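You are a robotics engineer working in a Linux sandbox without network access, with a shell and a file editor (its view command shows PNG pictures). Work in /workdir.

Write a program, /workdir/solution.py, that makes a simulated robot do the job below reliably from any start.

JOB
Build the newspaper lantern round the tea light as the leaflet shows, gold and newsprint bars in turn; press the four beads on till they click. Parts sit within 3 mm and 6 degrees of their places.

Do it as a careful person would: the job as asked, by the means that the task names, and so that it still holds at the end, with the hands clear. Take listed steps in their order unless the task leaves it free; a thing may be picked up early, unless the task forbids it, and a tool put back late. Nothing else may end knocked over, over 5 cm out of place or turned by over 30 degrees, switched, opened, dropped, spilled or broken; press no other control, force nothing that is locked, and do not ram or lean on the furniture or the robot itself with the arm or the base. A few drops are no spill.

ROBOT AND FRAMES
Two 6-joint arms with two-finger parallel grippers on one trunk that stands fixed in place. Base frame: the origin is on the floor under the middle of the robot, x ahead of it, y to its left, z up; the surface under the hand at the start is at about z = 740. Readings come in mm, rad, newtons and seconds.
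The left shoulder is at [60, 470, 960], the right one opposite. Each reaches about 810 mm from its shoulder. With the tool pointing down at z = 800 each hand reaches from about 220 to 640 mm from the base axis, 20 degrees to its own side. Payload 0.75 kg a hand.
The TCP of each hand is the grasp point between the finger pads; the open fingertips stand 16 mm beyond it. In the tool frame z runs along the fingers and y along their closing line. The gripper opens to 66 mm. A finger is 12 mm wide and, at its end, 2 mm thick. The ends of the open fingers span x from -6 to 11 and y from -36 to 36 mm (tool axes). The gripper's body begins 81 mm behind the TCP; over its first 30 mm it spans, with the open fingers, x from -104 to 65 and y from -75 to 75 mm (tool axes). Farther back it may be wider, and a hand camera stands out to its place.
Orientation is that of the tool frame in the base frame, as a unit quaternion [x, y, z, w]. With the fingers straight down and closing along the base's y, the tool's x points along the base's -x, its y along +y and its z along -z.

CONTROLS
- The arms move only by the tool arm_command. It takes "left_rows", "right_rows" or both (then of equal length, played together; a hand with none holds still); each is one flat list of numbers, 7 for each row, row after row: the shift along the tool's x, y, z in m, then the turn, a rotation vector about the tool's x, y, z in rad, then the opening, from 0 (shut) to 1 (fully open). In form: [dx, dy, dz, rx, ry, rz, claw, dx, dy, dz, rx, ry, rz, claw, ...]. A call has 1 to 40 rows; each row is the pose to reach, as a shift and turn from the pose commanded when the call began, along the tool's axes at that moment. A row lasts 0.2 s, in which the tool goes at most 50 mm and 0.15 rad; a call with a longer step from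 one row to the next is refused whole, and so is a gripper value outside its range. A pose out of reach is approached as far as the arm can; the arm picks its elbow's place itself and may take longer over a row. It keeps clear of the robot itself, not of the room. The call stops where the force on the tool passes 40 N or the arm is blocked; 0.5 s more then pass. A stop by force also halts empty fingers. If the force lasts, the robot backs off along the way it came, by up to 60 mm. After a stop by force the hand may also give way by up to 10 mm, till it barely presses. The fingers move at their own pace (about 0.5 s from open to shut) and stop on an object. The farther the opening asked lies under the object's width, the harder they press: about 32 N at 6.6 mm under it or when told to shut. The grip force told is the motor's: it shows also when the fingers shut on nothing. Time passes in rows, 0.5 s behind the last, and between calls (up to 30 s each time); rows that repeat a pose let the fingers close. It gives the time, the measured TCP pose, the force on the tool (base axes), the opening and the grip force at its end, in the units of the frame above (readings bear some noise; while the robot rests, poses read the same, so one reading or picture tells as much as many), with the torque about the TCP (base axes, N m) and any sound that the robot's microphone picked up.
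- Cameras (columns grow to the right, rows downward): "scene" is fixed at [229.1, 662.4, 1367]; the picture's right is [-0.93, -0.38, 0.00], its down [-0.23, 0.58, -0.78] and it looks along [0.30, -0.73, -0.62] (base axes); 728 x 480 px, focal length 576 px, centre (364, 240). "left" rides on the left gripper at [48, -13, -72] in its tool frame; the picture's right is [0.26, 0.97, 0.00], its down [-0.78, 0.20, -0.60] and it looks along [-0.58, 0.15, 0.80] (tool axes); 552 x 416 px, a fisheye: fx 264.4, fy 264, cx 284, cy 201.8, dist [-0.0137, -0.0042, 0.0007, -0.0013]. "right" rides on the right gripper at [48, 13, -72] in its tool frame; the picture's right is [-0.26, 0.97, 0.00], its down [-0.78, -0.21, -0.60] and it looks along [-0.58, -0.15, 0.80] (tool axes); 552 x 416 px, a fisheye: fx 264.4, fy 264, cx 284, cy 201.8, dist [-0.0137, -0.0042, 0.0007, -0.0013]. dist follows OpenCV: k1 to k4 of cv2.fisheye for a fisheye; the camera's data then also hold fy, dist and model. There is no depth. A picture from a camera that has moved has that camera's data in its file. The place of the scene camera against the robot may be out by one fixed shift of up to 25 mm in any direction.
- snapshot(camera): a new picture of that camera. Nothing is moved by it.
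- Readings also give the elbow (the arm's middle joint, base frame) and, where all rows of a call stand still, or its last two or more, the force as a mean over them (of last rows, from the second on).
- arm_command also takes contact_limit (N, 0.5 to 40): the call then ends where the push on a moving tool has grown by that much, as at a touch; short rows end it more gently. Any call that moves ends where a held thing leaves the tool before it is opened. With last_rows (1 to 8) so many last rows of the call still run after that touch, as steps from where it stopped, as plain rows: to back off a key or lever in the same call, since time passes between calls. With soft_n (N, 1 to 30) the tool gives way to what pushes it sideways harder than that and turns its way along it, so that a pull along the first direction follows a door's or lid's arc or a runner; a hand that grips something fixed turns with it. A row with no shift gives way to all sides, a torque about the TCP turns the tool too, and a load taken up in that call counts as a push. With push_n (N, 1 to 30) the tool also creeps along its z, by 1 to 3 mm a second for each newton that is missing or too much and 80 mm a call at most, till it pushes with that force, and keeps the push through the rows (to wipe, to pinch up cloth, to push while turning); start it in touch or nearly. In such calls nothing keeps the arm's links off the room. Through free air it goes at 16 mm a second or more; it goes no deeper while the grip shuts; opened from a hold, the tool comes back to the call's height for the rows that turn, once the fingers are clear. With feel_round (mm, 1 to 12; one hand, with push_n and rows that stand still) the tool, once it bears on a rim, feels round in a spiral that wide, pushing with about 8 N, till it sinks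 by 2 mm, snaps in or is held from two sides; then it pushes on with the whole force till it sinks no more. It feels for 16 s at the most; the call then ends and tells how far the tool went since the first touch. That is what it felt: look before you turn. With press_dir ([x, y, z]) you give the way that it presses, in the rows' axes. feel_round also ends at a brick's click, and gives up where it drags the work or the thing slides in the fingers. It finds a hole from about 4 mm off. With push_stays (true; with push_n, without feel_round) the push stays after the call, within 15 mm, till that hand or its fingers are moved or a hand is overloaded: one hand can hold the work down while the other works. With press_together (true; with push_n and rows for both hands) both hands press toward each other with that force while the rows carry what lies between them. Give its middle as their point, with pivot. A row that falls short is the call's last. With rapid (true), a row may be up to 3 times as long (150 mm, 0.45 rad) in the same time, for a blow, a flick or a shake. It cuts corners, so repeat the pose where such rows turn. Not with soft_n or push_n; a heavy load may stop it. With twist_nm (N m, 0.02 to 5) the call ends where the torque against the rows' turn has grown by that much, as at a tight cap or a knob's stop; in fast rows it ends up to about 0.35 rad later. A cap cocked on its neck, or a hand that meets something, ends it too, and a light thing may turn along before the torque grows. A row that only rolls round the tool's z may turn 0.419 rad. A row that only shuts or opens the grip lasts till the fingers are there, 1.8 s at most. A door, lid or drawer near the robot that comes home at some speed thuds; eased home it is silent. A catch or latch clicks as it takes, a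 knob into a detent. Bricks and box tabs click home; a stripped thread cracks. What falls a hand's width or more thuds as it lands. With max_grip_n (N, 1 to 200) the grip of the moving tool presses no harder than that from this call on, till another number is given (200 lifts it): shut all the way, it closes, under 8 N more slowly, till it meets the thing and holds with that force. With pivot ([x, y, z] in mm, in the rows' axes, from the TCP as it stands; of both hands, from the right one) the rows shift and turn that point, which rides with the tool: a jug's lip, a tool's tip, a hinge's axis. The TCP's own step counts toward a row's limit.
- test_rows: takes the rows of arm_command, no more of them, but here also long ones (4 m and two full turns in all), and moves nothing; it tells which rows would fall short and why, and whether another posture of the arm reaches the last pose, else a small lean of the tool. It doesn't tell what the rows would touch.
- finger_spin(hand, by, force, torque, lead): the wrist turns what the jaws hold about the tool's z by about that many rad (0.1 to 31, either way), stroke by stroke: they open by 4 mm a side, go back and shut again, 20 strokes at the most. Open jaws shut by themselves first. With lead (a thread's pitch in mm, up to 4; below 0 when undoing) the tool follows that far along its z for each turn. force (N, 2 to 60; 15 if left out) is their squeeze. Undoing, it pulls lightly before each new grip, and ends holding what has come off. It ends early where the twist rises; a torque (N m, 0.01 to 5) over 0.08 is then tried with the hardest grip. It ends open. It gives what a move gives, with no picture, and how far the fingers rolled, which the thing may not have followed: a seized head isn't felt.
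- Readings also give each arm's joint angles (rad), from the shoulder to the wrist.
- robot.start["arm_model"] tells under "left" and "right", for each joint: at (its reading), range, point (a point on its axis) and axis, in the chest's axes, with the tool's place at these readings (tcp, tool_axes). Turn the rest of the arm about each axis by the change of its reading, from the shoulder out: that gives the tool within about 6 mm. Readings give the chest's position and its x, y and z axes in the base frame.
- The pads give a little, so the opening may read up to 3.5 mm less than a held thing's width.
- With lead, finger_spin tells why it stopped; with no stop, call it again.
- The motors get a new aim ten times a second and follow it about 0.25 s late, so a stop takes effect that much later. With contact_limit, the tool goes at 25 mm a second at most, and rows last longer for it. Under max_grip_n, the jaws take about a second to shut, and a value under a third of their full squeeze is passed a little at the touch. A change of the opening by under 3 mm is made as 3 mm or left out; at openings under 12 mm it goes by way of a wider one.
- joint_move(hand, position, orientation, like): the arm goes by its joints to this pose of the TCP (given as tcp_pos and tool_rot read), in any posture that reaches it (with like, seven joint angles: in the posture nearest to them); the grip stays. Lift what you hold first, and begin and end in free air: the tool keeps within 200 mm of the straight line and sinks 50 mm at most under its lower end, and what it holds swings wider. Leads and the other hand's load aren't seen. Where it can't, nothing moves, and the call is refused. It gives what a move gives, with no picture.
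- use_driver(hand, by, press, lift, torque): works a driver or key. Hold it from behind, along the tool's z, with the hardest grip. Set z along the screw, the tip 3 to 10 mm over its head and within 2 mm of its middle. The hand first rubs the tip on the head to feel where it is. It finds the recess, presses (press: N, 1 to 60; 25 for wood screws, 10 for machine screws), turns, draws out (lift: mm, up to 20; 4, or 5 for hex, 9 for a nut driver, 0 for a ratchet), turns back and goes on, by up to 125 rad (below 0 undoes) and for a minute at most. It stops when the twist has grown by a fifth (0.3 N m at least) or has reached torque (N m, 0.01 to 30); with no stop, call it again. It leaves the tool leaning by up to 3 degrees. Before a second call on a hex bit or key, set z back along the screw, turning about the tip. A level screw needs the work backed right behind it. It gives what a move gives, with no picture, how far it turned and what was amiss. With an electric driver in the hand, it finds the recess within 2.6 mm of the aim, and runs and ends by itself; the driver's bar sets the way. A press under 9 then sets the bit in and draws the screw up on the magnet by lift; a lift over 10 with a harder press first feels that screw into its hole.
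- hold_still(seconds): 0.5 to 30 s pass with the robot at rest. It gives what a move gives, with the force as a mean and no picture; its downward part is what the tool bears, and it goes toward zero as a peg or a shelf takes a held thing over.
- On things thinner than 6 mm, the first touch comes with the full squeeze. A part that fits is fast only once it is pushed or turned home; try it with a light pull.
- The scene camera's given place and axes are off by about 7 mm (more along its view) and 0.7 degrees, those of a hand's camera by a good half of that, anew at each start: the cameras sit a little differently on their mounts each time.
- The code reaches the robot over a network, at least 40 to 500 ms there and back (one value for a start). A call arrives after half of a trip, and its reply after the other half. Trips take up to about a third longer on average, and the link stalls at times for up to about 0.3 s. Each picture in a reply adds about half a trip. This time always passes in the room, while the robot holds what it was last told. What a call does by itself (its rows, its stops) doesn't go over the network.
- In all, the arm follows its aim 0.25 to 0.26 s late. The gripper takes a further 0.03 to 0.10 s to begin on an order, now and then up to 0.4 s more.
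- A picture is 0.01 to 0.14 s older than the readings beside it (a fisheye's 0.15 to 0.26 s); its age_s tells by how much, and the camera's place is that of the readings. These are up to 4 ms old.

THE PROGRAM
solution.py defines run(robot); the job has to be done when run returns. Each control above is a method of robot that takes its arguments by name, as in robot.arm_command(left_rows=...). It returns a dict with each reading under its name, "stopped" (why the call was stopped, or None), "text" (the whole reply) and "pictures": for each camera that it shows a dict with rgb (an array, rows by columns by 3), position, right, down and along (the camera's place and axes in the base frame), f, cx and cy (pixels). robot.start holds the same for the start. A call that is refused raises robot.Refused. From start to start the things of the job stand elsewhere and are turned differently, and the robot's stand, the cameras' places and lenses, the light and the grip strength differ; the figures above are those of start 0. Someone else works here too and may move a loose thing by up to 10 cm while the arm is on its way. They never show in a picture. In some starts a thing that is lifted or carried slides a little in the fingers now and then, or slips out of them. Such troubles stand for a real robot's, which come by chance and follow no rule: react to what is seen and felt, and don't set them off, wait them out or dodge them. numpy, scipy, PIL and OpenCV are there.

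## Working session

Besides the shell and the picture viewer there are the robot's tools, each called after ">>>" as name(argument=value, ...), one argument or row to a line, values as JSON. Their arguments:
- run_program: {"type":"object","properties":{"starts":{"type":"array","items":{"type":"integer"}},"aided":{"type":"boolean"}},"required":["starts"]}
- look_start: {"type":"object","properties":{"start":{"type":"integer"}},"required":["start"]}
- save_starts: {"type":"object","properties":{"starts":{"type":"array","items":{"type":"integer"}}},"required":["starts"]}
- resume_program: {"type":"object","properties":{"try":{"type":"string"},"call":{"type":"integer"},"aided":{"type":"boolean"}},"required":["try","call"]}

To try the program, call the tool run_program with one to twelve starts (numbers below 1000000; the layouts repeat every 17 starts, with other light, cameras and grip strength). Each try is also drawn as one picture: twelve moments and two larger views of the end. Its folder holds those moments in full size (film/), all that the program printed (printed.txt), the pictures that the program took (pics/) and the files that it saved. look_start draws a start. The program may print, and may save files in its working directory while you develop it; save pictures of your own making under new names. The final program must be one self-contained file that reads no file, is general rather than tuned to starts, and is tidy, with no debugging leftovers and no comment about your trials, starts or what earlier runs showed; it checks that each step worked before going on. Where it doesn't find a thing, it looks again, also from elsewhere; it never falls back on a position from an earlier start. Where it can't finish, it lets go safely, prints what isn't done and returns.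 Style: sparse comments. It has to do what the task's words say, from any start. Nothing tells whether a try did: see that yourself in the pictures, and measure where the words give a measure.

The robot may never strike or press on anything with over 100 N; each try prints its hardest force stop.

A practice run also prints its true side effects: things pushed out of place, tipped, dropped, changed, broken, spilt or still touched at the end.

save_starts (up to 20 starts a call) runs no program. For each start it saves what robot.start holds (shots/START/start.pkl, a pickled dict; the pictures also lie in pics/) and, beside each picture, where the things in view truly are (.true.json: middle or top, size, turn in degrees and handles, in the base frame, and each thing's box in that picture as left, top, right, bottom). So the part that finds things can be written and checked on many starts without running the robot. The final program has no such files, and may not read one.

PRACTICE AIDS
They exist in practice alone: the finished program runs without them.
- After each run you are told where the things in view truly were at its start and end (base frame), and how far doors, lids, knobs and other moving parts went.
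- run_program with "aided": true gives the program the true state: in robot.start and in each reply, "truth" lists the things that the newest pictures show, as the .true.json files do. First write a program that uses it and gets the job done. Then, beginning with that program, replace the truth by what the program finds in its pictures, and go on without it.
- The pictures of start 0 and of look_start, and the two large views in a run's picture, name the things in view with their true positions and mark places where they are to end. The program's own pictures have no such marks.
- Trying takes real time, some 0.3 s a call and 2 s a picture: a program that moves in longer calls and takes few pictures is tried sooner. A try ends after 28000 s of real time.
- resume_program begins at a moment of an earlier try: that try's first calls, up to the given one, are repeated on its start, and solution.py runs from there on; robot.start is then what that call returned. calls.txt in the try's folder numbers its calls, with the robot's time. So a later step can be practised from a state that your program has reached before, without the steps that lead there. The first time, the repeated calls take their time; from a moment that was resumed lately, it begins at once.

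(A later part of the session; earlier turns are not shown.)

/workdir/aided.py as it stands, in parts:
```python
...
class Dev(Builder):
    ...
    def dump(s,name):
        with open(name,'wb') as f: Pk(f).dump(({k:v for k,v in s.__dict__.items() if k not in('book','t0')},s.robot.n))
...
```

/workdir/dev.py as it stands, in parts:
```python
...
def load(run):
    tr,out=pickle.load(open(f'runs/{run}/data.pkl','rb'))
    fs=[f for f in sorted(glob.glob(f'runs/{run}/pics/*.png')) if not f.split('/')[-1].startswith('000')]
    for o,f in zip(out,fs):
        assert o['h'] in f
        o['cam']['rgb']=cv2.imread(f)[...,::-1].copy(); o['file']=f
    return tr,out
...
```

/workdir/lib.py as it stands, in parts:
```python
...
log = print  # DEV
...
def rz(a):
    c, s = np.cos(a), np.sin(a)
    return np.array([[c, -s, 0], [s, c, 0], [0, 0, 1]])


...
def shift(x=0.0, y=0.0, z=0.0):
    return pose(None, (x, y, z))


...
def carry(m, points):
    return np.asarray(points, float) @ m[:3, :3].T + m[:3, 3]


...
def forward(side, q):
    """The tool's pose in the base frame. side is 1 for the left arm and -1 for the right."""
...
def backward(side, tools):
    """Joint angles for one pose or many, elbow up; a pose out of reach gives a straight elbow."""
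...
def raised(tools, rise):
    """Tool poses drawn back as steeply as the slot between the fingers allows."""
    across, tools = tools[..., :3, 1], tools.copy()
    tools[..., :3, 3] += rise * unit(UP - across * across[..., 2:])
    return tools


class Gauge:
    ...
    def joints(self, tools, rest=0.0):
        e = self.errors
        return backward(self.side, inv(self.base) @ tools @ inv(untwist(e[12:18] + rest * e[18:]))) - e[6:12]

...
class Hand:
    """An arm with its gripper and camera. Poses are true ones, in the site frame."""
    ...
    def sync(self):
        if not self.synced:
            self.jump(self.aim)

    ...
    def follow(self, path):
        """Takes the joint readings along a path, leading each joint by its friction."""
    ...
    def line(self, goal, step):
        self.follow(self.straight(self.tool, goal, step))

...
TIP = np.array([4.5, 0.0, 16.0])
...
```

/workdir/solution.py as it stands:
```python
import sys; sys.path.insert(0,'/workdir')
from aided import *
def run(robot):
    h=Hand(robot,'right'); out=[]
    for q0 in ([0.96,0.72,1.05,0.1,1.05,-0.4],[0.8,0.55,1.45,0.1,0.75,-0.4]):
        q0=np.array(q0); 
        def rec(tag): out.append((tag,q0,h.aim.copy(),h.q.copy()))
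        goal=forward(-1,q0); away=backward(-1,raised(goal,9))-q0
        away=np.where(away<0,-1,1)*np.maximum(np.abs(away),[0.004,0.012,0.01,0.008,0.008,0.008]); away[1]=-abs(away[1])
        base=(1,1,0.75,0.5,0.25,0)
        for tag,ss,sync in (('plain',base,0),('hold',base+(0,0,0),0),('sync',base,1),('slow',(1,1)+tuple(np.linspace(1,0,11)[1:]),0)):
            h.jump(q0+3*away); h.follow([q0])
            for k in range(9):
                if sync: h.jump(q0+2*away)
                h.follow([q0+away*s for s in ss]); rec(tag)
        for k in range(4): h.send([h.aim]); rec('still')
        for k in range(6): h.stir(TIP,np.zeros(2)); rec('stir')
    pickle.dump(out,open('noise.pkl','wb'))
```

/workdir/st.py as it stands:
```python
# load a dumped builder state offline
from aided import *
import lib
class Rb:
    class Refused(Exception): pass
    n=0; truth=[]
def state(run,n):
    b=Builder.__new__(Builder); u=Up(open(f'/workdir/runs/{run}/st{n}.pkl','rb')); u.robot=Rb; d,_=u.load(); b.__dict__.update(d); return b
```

>>> run_program(
  starts=[8,18,3],
  aided=true,
)

```text
start 8: the program ran to its end; ended at 283 s after 126 calls; force stops 0; side effects: none; picture: runs/029_start8/film.png
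truly, at the start (base frame, mm): battery tea light middle [568.0, -209.0, 770.0], turned -47.0 degrees; gold bar middle [363.0, 95.0, 759.0], turned 0.0 degrees; gold bar middle [363.0, -215.0, 759.0], turned 0.0 degrees; newsprint bar middle [381.0, 156.0, 759.0], turned -173.0 degrees; newsprint bar middle [363.0, -165.0, 759.0], turned 0.0 degrees; gold bar middle [384.0, 202.0, 759.0], turned -4.0 degrees; gold bar middle [365.0, -105.0, 759.0], turned 167.0 degrees; newsprint bar middle [333.0, -9.0, 759.0], turned -46.0 degrees; newsprint bar middle [554.0, -298.0, 747.0], turned -176.0 degrees; bangle crown middle [529.0, 163.0, 756.0], turned 86.0 degrees; top bead middle [471.0, -275.0, 760.0], turned -148.0 degrees; top bead middle [431.0, -255.0, 760.0], turned -67.0 degrees; top bead middle [372.0, -260.0, 760.0], turned -163.0 degrees; top bead middle [602.0, -43.0, 748.0], turned -30.0 degrees; lantern foot middle [458.0, -10.0, 797.0], turned -90.0 degrees; blue work board middle [438.0, -10.0, 751.0], turned -90.0 degrees
truly, at the end (base frame, mm): battery tea light middle [568.0, -209.0, 770.0], turned -47.0 degrees; gold bar middle [363.0, 95.0, 759.0], turned 0.0 degrees; gold bar middle [363.0, -215.0, 759.0], turned 0.0 degrees; newsprint bar middle [381.0, 156.0, 759.0], turned -173.0 degrees; newsprint bar middle [363.0, -165.0, 759.0], turned 0.0 degrees; gold bar middle [384.0, 202.0, 759.0], turned -4.0 degrees; gold bar middle [365.0, -105.0, 759.0], turned 167.0 degrees; newsprint bar middle [333.0, -9.0, 759.0], turned -46.0 degrees; newsprint bar middle [554.0, -298.0, 747.0], turned -176.0 degrees; bangle crown middle [529.0, 163.0, 756.0], turned 86.0 degrees; top bead middle [471.0, -275.0, 760.0], turned -148.0 degrees; top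 bead middle [431.0, -255.0, 760.0], turned -67.0 degrees; top bead middle [372.0, -260.0, 760.0], turned -163.0 degrees; top bead middle [602.0, -43.0, 748.0], turned -30.0 degrees; lantern foot middle [458.0, -10.0, 797.0], turned -90.0 degrees; blue work board middle [438.0, -10.0, 751.0], turned -90.0 degrees

start 18: the program crashed; ended at 0 s after 1 calls; force stops 0; side effects: none; picture: runs/029_start18/film.png
truly, at the start (base frame, mm): battery tea light middle [556.0, -286.0, 770.0], turned 99.0 degrees; gold bar middle [363.0, 45.0, 759.0], turned 0.0 degrees; gold bar middle [363.0, -265.0, 759.0], turned 0.0 degrees; newsprint bar middle [305.0, -56.0, 759.0], turned 87.0 degrees; newsprint bar middle [551.0, -186.0, 759.0], turned -108.0 degrees; gold bar middle [363.0, 145.0, 759.0], turned 0.0 degrees; gold bar middle [348.0, -182.0, 759.0], turned 46.0 degrees; newsprint bar middle [404.0, 208.0, 759.0], turned 8.0 degrees; newsprint bar middle [346.0, -312.0, 759.0], turned -178.0 degrees; bangle crown middle [525.0, 126.0, 756.0], turned 3.0 degrees; top bead middle [418.0, 82.0, 760.0], turned -53.0 degrees; top bead middle [509.0, -324.0, 760.0], turned 16.0 degrees; top bead middle [566.0, -376.0, 748.0], turned -6.0 degrees; lantern foot middle [458.0, -60.0, 797.0], turned -90.0 degrees; blue work board middle [438.0, -60.0, 751.0], turned -90.0 degrees; lantern leaflet middle [738.0, -134.0, 873.0], turned -87.0 degrees
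truly, at the end (base frame, mm): battery tea light middle [556.0, -286.0, 770.0], turned 99.0 degrees; gold bar middle [363.0, 45.0, 759.0], turned 0.0 degrees; gold bar middle [363.0, -265.0, 759.0], turned 0.0 degrees; newsprint bar middle [305.0, -56.0, 759.0], turned 87.0 degrees; newsprint bar middle [551.0, -186.0, 759.0], turned -108.0 degrees; gold bar middle [363.0, 145.0, 759.0], turned 0.0 degrees; gold bar middle [348.0, -182.0, 759.0], turned 46.0 degrees; newsprint bar middle [404.0, 208.0, 759.0], turned 8.0 degrees; newsprint bar middle [346.0, -312.0, 759.0], turned -178.0 degrees; bangle crown middle [525.0, 126.0, 756.0], turned 3.0 degrees; top bead middle [418.0, 82.0, 760.0], turned -53.0 degrees; top bead middle [509.0, -324.0, 760.0], turned 16.0 degrees; top bead middle [566.0, -376.0, 748.0], turned -6.0 degrees; lantern foot middle [458.0, -60.0, 797.0], turned -90.0 degrees; blue work board middle [438.0, -60.0, 751.0], turned -90.0 degrees; lantern leaflet middle [738.0, -134.0, 873.0], turned -87.0 degrees
Traceback (most recent call last):
  File "solution.py", line 12, in run
    h.jump(q0+3*away); h.follow([q0])
    ~~~~~~^^^^^^^^^^^
  File "/workdir/lib.py", line 615, in jump
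    self.read(self.robot.joint_move(hand=self.name, position=goal[:3, 3].tolist(),
              ~~~~~~~~~~~~~~~~~~~~~^^^^^^^^^^^^^^^^^^^^^^^^^^^^^^^^^^^^^^^^^^^^^^^
Refused: it found no way there; nothing moved

start 3: the program ran to its end; ended at 264 s after 126 calls; force stops 0; side effects: none; picture: runs/029_start3/film.png
truly, at the start (base frame, mm): battery tea light middle [557.0, -333.0, 770.0], turned -34.0 degrees; gold bar middle [363.0, 45.0, 759.0], turned 0.0 degrees; gold bar middle [359.0, -344.0, 757.0], turned 49.0 degrees; newsprint bar middle [334.0, 134.0, 759.0], turned 144.0 degrees; newsprint bar middle [519.0, -193.0, 759.0], turned -91.0 degrees; gold bar middle [328.0, -97.0, 758.0], turned 179.0 degrees; gold bar middle [363.0, -165.0, 759.0], turned 0.0 degrees; newsprint bar middle [363.0, 195.0, 759.0], turned 0.0 degrees; newsprint bar middle [468.0, -316.0, 758.0], turned -92.0 degrees; bangle crown middle [523.0, 100.0, 756.0], turned 97.0 degrees; top bead middle [369.0, -42.0, 760.0], turned -63.0 degrees; top bead middle [526.0, -282.0, 760.0], turned 21.0 degrees; top bead middle [546.0, -90.0, 760.0], turned 136.0 degrees; top bead middle [591.0, -119.0, 748.0], turned 173.0 degrees; lantern foot middle [458.0, -60.0, 797.0], turned -90.0 degrees; blue work board middle [438.0, -60.0, 751.0], turned -90.0 degrees
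truly, at the end (base frame, mm): gold bar middle [363.0, 45.0, 759.0], turned 0.0 degrees; gold bar middle [359.0, -344.0, 757.0], turned 49.0 degrees; newsprint bar middle [334.0, 134.0, 759.0], turned 144.0 degrees; newsprint bar middle [519.0, -193.0, 759.0], turned -91.0 degrees; gold bar middle [328.0, -97.0, 758.0], turned 179.0 degrees; gold bar middle [363.0, -165.0, 759.0], turned 0.0 degrees; newsprint bar middle [363.0, 195.0, 759.0], turned 0.0 degrees; newsprint bar middle [468.0, -316.0, 758.0], turned -92.0 degrees; bangle crown middle [523.0, 100.0, 756.0], turned 97.0 degrees; top bead middle [369.0, -42.0, 760.0], turned -63.0 degrees; top bead middle [526.0, -282.0, 760.0], turned 21.0 degrees; top bead middle [546.0, -90.0, 760.0], turned 136.0 degrees; top bead middle [591.0, -119.0, 748.0], turned 173.0 degrees; lantern foot middle [458.0, -60.0, 797.0], turned -90.0 degrees; blue work board middle [438.0, -60.0, 751.0], turned -90.0 degrees; lantern leaflet middle [719.0, -159.0, 873.0], turned -92.0 degrees
```

```bash
cd /workdir && cat > an6.py <<'EOF'
import pickle,sys
from aided import *
np.set_printoptions(precision=1,suppress=True,linewidth=200)
for run in sys.argv[1:]:
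    out=pickle.load(open(f'runs/{run}/noise.pkl','rb')); keys=[]
    for t,q0,a,q in out:
        if (t,tuple(q0)) not in keys: keys.append((t,tuple(q0)))
    for t,q0 in keys:
        Q=np.array([q-a0 for tt,a0,a,q in out if tt==t and tuple(a0)==q0])*1000
        P=np.array([carry(forward(-1,q),TIP)-carry(forward(-1,a0),TIP) for tt,a0,a,q in out if tt==t and tuple(a0)==q0])
        print(run[-7:],q0[2],t.ljust(6),'q mean',Q.mean(0),'sd',Q.std(0),'P sd',P.std(0))
        if '8' in run and q0[2]<1.2: print('      j2',Q[:,2],'j1',Q[:,1])
EOF
python an6.py 029_start8 029_start3
```

```text
_start8 1.05 plain  q mean [ 0.7  0.8 -2.6 -1.7  3.   0.1] sd [1.2 2.  3.6 2.9 3.7 3. ] P sd [0.4 0.4 0.9]
      j2 [-6.1 -6.3 -1.9  4.3 -1.2 -7.9 -1.8  0.8 -3.4] j1 [ 2.3  0.8 -0.9 -3.1  1.9  3.3 -0.7  2.7  1. ]
_start8 1.05 hold   q mean [ 0.2  1.4 -2.6 -0.6  5.1 -1.4] sd [1.1 2.6 5.3 1.1 3.9 1.9] P sd [0.8 0.6 1.1]
      j2 [ -9.8  -5.3  -1.5   2.   -2.6   5.4   3.2  -3.7 -11.3] j1 [ 4.4  1.3  2.7 -1.4  2.  -3.9  2.2  0.8  4.7]
_start8 1.05 sync   q mean [ 0.9 -0.5  0.2 -1.   1.1 -0.5] sd [1.  2.3 3.3 1.9 3.3 3.3] P sd [0.5 0.4 0.6]
      j2 [ 2.   2.4 -2.9 -3.   7.  -1.6 -2.1  2.6 -3. ] j1 [-1.  -3.1  0.3  2.7 -4.5  0.2  1.1 -1.9  2.3]
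_start8 1.05 slow   q mean [ 1.1  1.7 -3.1 -3.8  3.5  0.1] sd [0.6 2.5 4.9 1.  3.5 1.4] P sd [0.4 0.5 1. ]
      j2 [ -4.9   0.6  -2.8  -1.    2.7   1.8  -8.2 -13.6  -2.4] j1 [ 1.7  1.7  3.   0.8 -3.8 -0.3  3.2  5.   3.8]
_start8 1.05 still  q mean [ 1.5  4.6 -1.  -4.3  2.1  2.2] sd [0.3 0.5 1.3 1.7 2.4 1.1] P sd [0.  0.2 0.6]
      j2 [-2.1 -1.7 -1.5  1.2] j1 [3.9 4.2 4.9 5.2]
_start8 1.05 stir   q mean [-1.8  8.7  4.9 -0.  -2.2 -2. ] sd [0.2 1.7 0.8 1.5 2.5 1.8] P sd [0.2 0.5 1. ]
      j2 [6.1 4.4 3.9 4.3 5.4 5.3] j1 [ 5.9  7.6  8.3  9.  10.3 10.9]
_start8 1.45 plain  q mean [ 0.5 -0.5 -3.5 -2.   5.8  0.6] sd [1.4 2.5 3.3 2.8 2.5 3.1] P sd [0.5 0.6 0.7]
_start8 1.45 hold   q mean [-0.4 -1.7  0.7 -0.9  0.6 -2.1] sd [1.8 0.7 2.6 3.3 4.7 2.9] P sd [0.5 0.8 0.7]
_start8 1.45 sync   q mean [ 0.1 -1.9 -1.4 -1.1  3.6 -0.5] sd [1.7 1.5 3.3 3.  3.7 3.9] P sd [0.5 0.5 0.4]
_start8 1.45 slow   q mean [ 1.3 -0.4 -1.4 -2.7  2.5  1.7] sd [0.8 2.4 2.1 2.  3.3 2.2] P sd [0.4 0.4 1. ]
_start8 1.45 still  q mean [ 1.3 -1.3  0.6 -2.9 -2.9  0.1] sd [0.2 0.2 0.9 0.5 0.4 0.3] P sd [0.1 0.2 0.3]
_start8 1.45 stir   q mean [-1.8  5.1  2.5 -1.8  0.6 -1.3] sd [0.2 1.9 0.9 2.2 2.6 2.7] P sd [0.2 0.4 1.1]
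_start3 1.05 plain  q mean [-0.1 -1.6  0.1 -2.5 -0.2 -2.2] sd [1.  2.3 3.6 1.4 1.5 2.3] P sd [0.4 0.6 0.6]
_start3 1.05 hold   q mean [ 0.3 -1.7  1.9 -2.5 -1.4 -1.7] sd [1.  2.7 4.6 1.  2.2 1.6] P sd [0.5 0.7 0.7]
_start3 1.05 sync   q mean [ 0.4  0.5 -2.8 -1.8  3.6  0.8] sd [1.2 1.5 3.2 2.9 2.9 3.3] P sd [0.4 0.2 0.8]
_start3 1.05 slow   q mean [ 0.3  0.2  0.5 -2.3  0.1 -1.4] sd [0.9 1.9 2.8 1.7 2.5 1.3] P sd [0.5 0.5 1.4]
_start3 1.05 still  q mean [-1.4  2.7  2.7  1.8  1.9 -2.9] sd [0.1 0.4 0.2 0.1 0.1 0.1] P sd [0.1 0.  0.2]
_start3 1.05 stir   q mean [-2.1  8.6  3.9  0.   0.8 -2.6] sd [0.4 1.9 0.6 1.2 2.9 1.4] P sd [0.4 0.6 1.2]
_start3 1.45 plain  q mean [-0.6 -3.1  0.4  1.4  1.1 -4.2] sd [0.7 2.4 3.1 2.  3.1 2.9] P sd [0.3 0.4 0.5]
_start3 1.45 hold   q mean [ 0.9 -0.3 -2.4 -1.8  2.9 -0.2] sd [1.2 1.3 2.5 2.5 3.  3.2] P sd [0.6 0.5 0.6]
_start3 1.45 sync   q mean [ 0.2 -0.7 -3.2 -0.1  3.1 -0.7] sd [0.9 2.  3.3 2.2 3.1 3.8] P sd [0.4 0.5 0.5]
_start3 1.45 slow   q mean [ 1.  -0.7 -3.2 -3.5  4.9  1.1] sd [1.1 2.  2.6 3.2 3.4 3.7] P sd [0.4 0.3 0.6]
_start3 1.45 still  q mean [ 1.8 -1.8  0.2 -6.4  3.7  4.3] sd [0.2 0.2 0.4 0.4 0.1 0.4] P sd [0.  0.1 0.2]
_start3 1.45 stir   q mean [-1.7  4.2  3.6 -0.5 -0.2 -3.1] sd [0.3 1.9 0.5 2.9 2.3 1.9] P sd [0.3 0.6 1. ]
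```

```bash
cd /workdir && ls runs/028_start8 | head -30 | tr '\n' ' '; sed -n 126,129p runs/028_start8/calls.txt | cut -c1-300; python - <<'EOF'
from st import *
for run,n,ns in (('028_start8',143,(133,157,318,351,272,85)),('028_start18',399,(371,416)),('028_start3',None,())):
    if n is None: continue
    b=state(run,n); h=b.hands[1]; print(h.gauge.errors[6:12])
    book=pickle.load(open(f'runs/{run}/log.pkl','rb'))
    for k in ns:
        e=min(book,key=lambda e:abs(e['n']-k)); print(run,e['n'],h.gauge.joints(e['tools'][1]))
EOF
```

```text
calls.txt film film.png log.pkl log.txt pics printed.txt solution.py st100.pkl st143.pkl st186.pkl st199.pkl st230.pkl st24.pkl st275.pkl st287.pkl st335.pkl st355.pkl st368.pkl st396.pkl st416.pkl st90.pkl 126 291.6 s arm_command
127 293.6 s arm_command
128 295.6 s arm_command
129 297.7 s arm_command
[ 0.    0.   -0.01 -0.04  0.01 -0.04]
028_start8 133 [ 0.94  0.85  0.93  0.04  1.08 -0.11]
028_start8 157 [0.94 1.03 0.55 0.02 1.4  0.09]
028_start8 318 [ 0.76  0.9   0.82  0.02  1.22 -0.56]
028_start8 351 [ 0.75  0.9   0.82  0.04  1.22 -0.54]
028_start8 272 [0.94 0.92 0.79 0.   1.24 2.12]
028_start8 85 [ 0.95  0.78  1.07 -0.22  1.26 -0.63]
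[-0.   -0.    0.    0.03 -0.03  0.01]
028_start18 371 [ 0.8   1.02  0.6  -0.01  1.3  -2.05]
028_start18 416 [ 0.8   0.96  0.71 -0.02  1.2  -1.99]
```

```bash
cd /workdir && cat > x_noise.py <<'EOF'
import sys; sys.path.insert(0,'/workdir')
from aided import *
def run(robot):
    h=Hand(robot,'right'); out=[]; h.sync()
    for q0 in ([0.94,0.71,1.2,0.04,0.75,-0.11],[0.94,0.78,1.06,0.04,0.9,-0.11],[0.94,0.84,0.93,0.04,1.08,-0.11],[0.94,0.9,0.8,0.04,1.22,-0.11]):
        q0=np.array(q0); 
        def rec(tag,ref): out.append((tag,q0,ref,h.q.copy()))
        goal=forward(-1,q0); h.follow(np.linspace(h.q,q0-[0,0.2,0,0,0,0],20)); h.follow(np.linspace(h.q,q0,6))
        away=backward(-1,raised(goal,9))-q0
        away=np.where(away<0,-1,1)*np.maximum(np.abs(away),[0.004,0.012,0.01,0.008,0.008,0.008]); away[1]=-abs(away[1])
        base=(1,1,0.75,0.5,0.25,0); low=shift(z=-8.5)@goal; ql=backward(-1,low)
        for k in range(10):
            h.follow([q0+away*s for s in base]); rec('settle',q0)
            if k%2: h.follow([q0+away*s for s in base]); rec('again',q0)
            h.line(low,2.5); rec('push',ql)
        for k in range(8):
            h.follow([q0+away*s for s in base]+[q0+(ql-q0)*s for s in (0.25,0.5,0.75,1)]); rec('long',ql)
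    pickle.dump(out,open('noise.pkl','wb'))
EOF
cp x_noise.py solution.py; cat > an6.py <<'EOF'
import pickle,sys
from aided import *
np.set_printoptions(precision=1,suppress=True,linewidth=200)
for run in sys.argv[1:]:
    out=pickle.load(open(f'runs/{run}/noise.pkl','rb')); keys=[]
    for t,q0,a,q in out:
        if (t,tuple(q0)) not in keys: keys.append((t,tuple(q0)))
    for t,q0 in keys:
        Q=np.array([q-a for tt,a0,a,q in out if tt==t and tuple(a0)==q0])*1000
        P=np.array([carry(forward(-1,q),TIP)-carry(forward(-1,a),TIP) for tt,a0,a,q in out if tt==t and tuple(a0)==q0])@rz(q0[0])
        print(run[-7:],q0[2],t.ljust(6),'q mean',Q.mean(0)[:5],'sd',Q.std(0)[:5],'P',P.mean(0),'sd',P.std(0))
EOF
```

```text
(no output)
```

>>> run_program(
  starts=[8,18],
  aided=true,
)

```text
start 8: the program ran to its end; ended at 319 s after 141 calls; force stops 0; side effects: none; picture: runs/030_start8/film.png
truly, at the start (base frame, mm): battery tea light middle [568.0, -209.0, 770.0], turned -47.0 degrees; gold bar middle [363.0, 95.0, 759.0], turned 0.0 degrees; gold bar middle [363.0, -215.0, 759.0], turned 0.0 degrees; newsprint bar middle [381.0, 156.0, 759.0], turned -173.0 degrees; newsprint bar middle [363.0, -165.0, 759.0], turned 0.0 degrees; gold bar middle [384.0, 202.0, 759.0], turned -4.0 degrees; gold bar middle [365.0, -105.0, 759.0], turned 167.0 degrees; newsprint bar middle [333.0, -9.0, 759.0], turned -46.0 degrees; newsprint bar middle [554.0, -298.0, 747.0], turned -176.0 degrees; bangle crown middle [529.0, 163.0, 756.0], turned 86.0 degrees; top bead middle [471.0, -275.0, 760.0], turned -148.0 degrees; top bead middle [431.0, -255.0, 760.0], turned -67.0 degrees; top bead middle [372.0, -260.0, 760.0], turned -163.0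 degrees; top bead middle [602.0, -43.0, 748.0], turned -30.0 degrees; lantern foot middle [458.0, -10.0, 797.0], turned -90.0 degrees; blue work board middle [438.0, -10.0, 751.0], turned -90.0 degrees
truly, at the end (base frame, mm): battery tea light middle [568.0, -209.0, 770.0], turned -47.0 degrees; gold bar middle [363.0, 95.0, 759.0], turned 0.0 degrees; gold bar middle [363.0, -215.0, 759.0], turned 0.0 degrees; newsprint bar middle [381.0, 156.0, 759.0], turned -173.0 degrees; newsprint bar middle [363.0, -165.0, 759.0], turned 0.0 degrees; gold bar middle [384.0, 202.0, 759.0], turned -4.0 degrees; gold bar middle [365.0, -105.0, 759.0], turned 167.0 degrees; newsprint bar middle [333.0, -9.0, 759.0], turned -46.0 degrees; newsprint bar middle [554.0, -298.0, 747.0], turned -176.0 degrees; bangle crown middle [529.0, 163.0, 756.0], turned 86.0 degrees; top bead middle [471.0, -275.0, 760.0], turned -148.0 degrees; top bead middle [431.0, -255.0, 760.0], turned -67.0 degrees; top bead middle [372.0, -260.0, 760.0], turned -163.0 degrees; top bead middle [602.0, -43.0, 748.0], turned -30.0 degrees; lantern foot middle [458.0, -10.0, 797.0], turned -90.0 degrees; blue work board middle [438.0, -10.0, 751.0], turned -90.0 degrees

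start 18: the program ran to its end; ended at 124 s after 141 calls; force stops 3, the hardest at 40 N; side effects: none; picture: runs/030_start18/film.png
truly, at the start (base frame, mm): battery tea light middle [556.0, -286.0, 770.0], turned 99.0 degrees; gold bar middle [363.0, 45.0, 759.0], turned 0.0 degrees; gold bar middle [363.0, -265.0, 759.0], turned 0.0 degrees; newsprint bar middle [305.0, -56.0, 759.0], turned 87.0 degrees; newsprint bar middle [551.0, -186.0, 759.0], turned -108.0 degrees; gold bar middle [363.0, 145.0, 759.0], turned 0.0 degrees; gold bar middle [348.0, -182.0, 759.0], turned 46.0 degrees; newsprint bar middle [404.0, 208.0, 759.0], turned 8.0 degrees; newsprint bar middle [346.0, -312.0, 759.0], turned -178.0 degrees; bangle crown middle [525.0, 126.0, 756.0], turned 3.0 degrees; top bead middle [418.0, 82.0, 760.0], turned -53.0 degrees; top bead middle [509.0, -324.0, 760.0], turned 16.0 degrees; top bead middle [566.0, -376.0, 748.0], turned -6.0 degrees; lantern foot middle [458.0, -60.0, 797.0], turned -90.0 degrees; blue work board middle [438.0, -60.0, 751.0], turned -90.0 degrees; lantern leaflet middle [738.0, -134.0, 873.0], turned -87.0 degrees
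truly, at the end (base frame, mm): battery tea light middle [556.0, -286.0, 770.0], turned 99.0 degrees; gold bar middle [363.0, 45.0, 759.0], turned 0.0 degrees; gold bar middle [363.0, -265.0, 759.0], turned 0.0 degrees; newsprint bar middle [305.0, -56.0, 759.0], turned 87.0 degrees; newsprint bar middle [551.0, -186.0, 759.0], turned -108.0 degrees; gold bar middle [363.0, 145.0, 759.0], turned 0.0 degrees; gold bar middle [348.0, -182.0, 759.0], turned 46.0 degrees; newsprint bar middle [404.0, 208.0, 759.0], turned 8.0 degrees; newsprint bar middle [346.0, -312.0, 759.0], turned -178.0 degrees; bangle crown middle [525.0, 126.0, 756.0], turned 3.0 degrees; top bead middle [418.0, 82.0, 760.0], turned -53.0 degrees; top bead middle [509.0, -324.0, 760.0], turned 16.0 degrees; top bead middle [566.0, -376.0, 748.0], turned -6.0 degrees; top bead middle [587.0, -83.0, 748.0], turned -126.0 degrees; lantern foot middle [458.0, -60.0, 797.0], turned -90.0 degrees; blue work board middle [438.0, -60.0, 751.0], turned -90.0 degrees
```

```bash
cd /workdir && python an6.py 030_start8 030_start18
```

```text
_start8 1.2 settle q mean [ 0.9 -0.4 -0.2 -0.5  3.2] sd [1.1 1.5 3.7 3.3 4.7] P [-0.5  0.5  0. ] sd [0.9 0.5 0.9]
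_start8 1.2 push   q mean [-0.4  0.2 -1.1  0.7  2.8] sd [1.  2.  3.  2.2 4.2] P [-0.2 -0.1  0.1] sd [0.4 0.6 0.7]
_start8 1.2 again  q mean [ 0.4 -1.7  2.9  0.3 -1. ] sd [0.8 1.7 3.5 3.8 4.7] P [-0.5  0.2  0.1] sd [0.3 0.3 0.5]
_start8 1.2 long   q mean [-0.6  0.2 -3.5 -0.8  4.6] sd [1.1 2.5 3.9 3.5 4.1] P [ 0.1 -0.5  0.8] sd [0.2 0.3 0.5]
_start8 1.06 settle q mean [ 0.6  1.5 -3.  -0.9  8.1] sd [0.9 2.5 4.9 1.9 2.7] P [-1.   0.3 -0.5] sd [1.  0.3 1.2]
_start8 1.06 push   q mean [-0.5  0.2 -3.5  0.1  4.7] sd [1.3 3.3 5.1 1.8 4.2] P [ 0.  -0.3  0.8] sd [0.4 0.7 0.6]
_start8 1.06 again  q mean [ 0.3  0.4 -2.3  0.8  2.6] sd [0.9 0.6 2.7 2.  3.3] P [0.1 0.3 0.4] sd [0.6 0.2 0.6]
_start8 1.06 long   q mean [-0.1  1.6 -5.4 -0.3  6.1] sd [0.9 2.2 3.4 2.5 3.3] P [ 0.1 -0.1  0.5] sd [0.5 0.3 0.7]
_start8 0.93 settle q mean [ 0.9  1.6 -0.2 -2.5  3.7] sd [0.8 2.3 4.1 0.8 3.3] P [-0.9  0.1 -1.1] sd [1.  0.4 1.6]
_start8 0.93 push   q mean [ 1.2  0.1 -0.5 -2.2  4.1] sd [0.7 2.2 3.5 0.9 4.4] P [-0.7  0.4 -0.1] sd [0.9 0.5 1. ]
_start8 0.93 again  q mean [-0.1 -0.6  4.  -2.1 -0.5] sd [1.1 1.4 1.2 0.7 2.8] P [-0.9 -0.4 -1. ] sd [0.9 0.6 1.2]
_start8 0.93 long   q mean [ 1.   1.  -2.4 -2.2  3.6] sd [1.1 1.9 2.9 3.1 2.7] P [-0.2  0.2 -0. ] sd [0.4 0.4 0.9]
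_start8 0.8 settle q mean [ 0.8  4.1 -5.  -2.2  4.9] sd [0.9 2.7 5.  1.8 2.7] P [-0.3  0.1 -1. ] sd [0.7 0.5 0.8]
_start8 0.8 push   q mean [ 1.3  2.  -1.5 -1.2  2.8] sd [0.9 2.3 6.5 1.9 4.8] P [-0.5  0.6 -0.9] sd [1.1 0.4 1.9]
_start8 0.8 again  q mean [ 1.2 -0.5  3.4 -1.7 -0.4] sd [0.9 3.9 8.1 1.3 6.2] P [-0.7  0.4 -0.8] sd [1.1 0.4 1.3]
_start8 0.8 long   q mean [ 1.8  1.  -2.8 -2.9  2. ] sd [0.5 3.4 5.2 1.1 4.6] P [0.1 0.5 0.2] sd [0.4 0.2 0.7]
start18 1.2 settle q mean [ -90.8 -130.2   -2.   -27.4    2.7] sd [ 2.1 23.7  2.4  2.7 21.5] P [  5.7 -60.9  81.7] sd [ 4.2  1.2 11.3]
start18 1.2 push   q mean [ -90.7 -136.4  -10.6  -27.9   15.7] sd [ 2.5 11.3  5.3  1.2  2.6] P [  6.9 -60.9  87.7] sd [0.7 1.5 5.2]
start18 1.2 again  q mean [ -90.1 -122.1   -2.7  -26.5   -4.1] sd [1.1 3.  1.2 1.6 0.9] P [  7.1 -60.5  77.7] sd [0.1 0.4 1.5]
start18 1.2 long   q mean [ -88.7 -128.7  -13.3  -30.    17.6] sd [0.2 0.4 0.4 0.7 0.8] P [  7.1 -59.9  83.8] sd [0.1 0.  0.2]
start18 1.06 settle q mean [ -88.4 -185.7  135.8  -29.7 -151.5] sd [0.1 0.6 0.3 0.2 0.2] P [  3.7 -60.7  78.3] sd [0.1 0.1 0.5]
start18 1.06 push   q mean [ -88.4 -195.6  125.2  -30.4 -131. ] sd [0.1 0.6 0.3 0.3 0.2] P [  3.7 -60.7  86.7] sd [0.1 0.1 0.5]
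start18 1.06 again  q mean [ -88.4 -185.5  135.8  -29.6 -151.5] sd [0.1 0.6 0.2 0.4 0.3] P [  3.7 -60.7  78.2] sd [0.1 0.1 0.4]
start18 1.06 long   q mean [ -88.2 -194.6  125.6  -31.3 -130.6] sd [0.1 0.1 0.1 0.4 0.2] P [  3.5 -60.7  85.9] sd [0.1 0.1 0.1]
start18 0.93 settle q mean [ -88.4 -243.3  265.9  -30.9 -331.5] sd [0.  0.7 0.2 0.  0.4] P [ 11.3 -61.7  79.4] sd [0.1 0.  0.3]
start18 0.93 push   q mean [ -88.4 -251.8  253.3  -31.4 -310.3] sd [0.  0.7 0.2 0.  0.4] P [ 11.3 -61.7  87.9] sd [0.1 0.  0.3]
start18 0.93 again  q mean [ -88.4 -243.2  266.   -30.9 -331.5] sd [0.  0.7 0.2 0.  0.4] P [ 11.3 -61.7  79.4] sd [0.1 0.  0.3]
start18 0.93 long   q mean [ -88.4 -250.9  253.2  -31.4 -310.8] sd [0.  0.1 0.  0.  0. ] P [ 11.4 -61.8  87.4] sd [0. 0. 0.]
start18 0.8 settle q mean [ -88.3 -302.1  396.1  -31.  -471.5] sd [0.1 0.3 0.2 0.2 0.3] P [ 13.7 -62.1  77.5] sd [0.  0.  0.1]
start18 0.8 push   q mean [ -88.3 -308.8  380.4  -31.4 -449.1] sd [0.  0.2 0.1 0.2 0.3] P [ 13.7 -62.1  86. ] sd [0.  0.  0.1]
start18 0.8 again  q mean [ -88.3 -302.1  396.   -31.1 -471.4] sd [0.  0.2 0.1 0.2 0.3] P [ 13.7 -62.1  77.5] sd [0.1 0.  0.2]
start18 0.8 long   q mean [ -88.3 -308.4  380.3  -31.4 -448.7] sd [0.1 0.1 0.  0.2 0. ] P [ 13.6 -62.1  85.7] sd [0. 0. 0.]
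```

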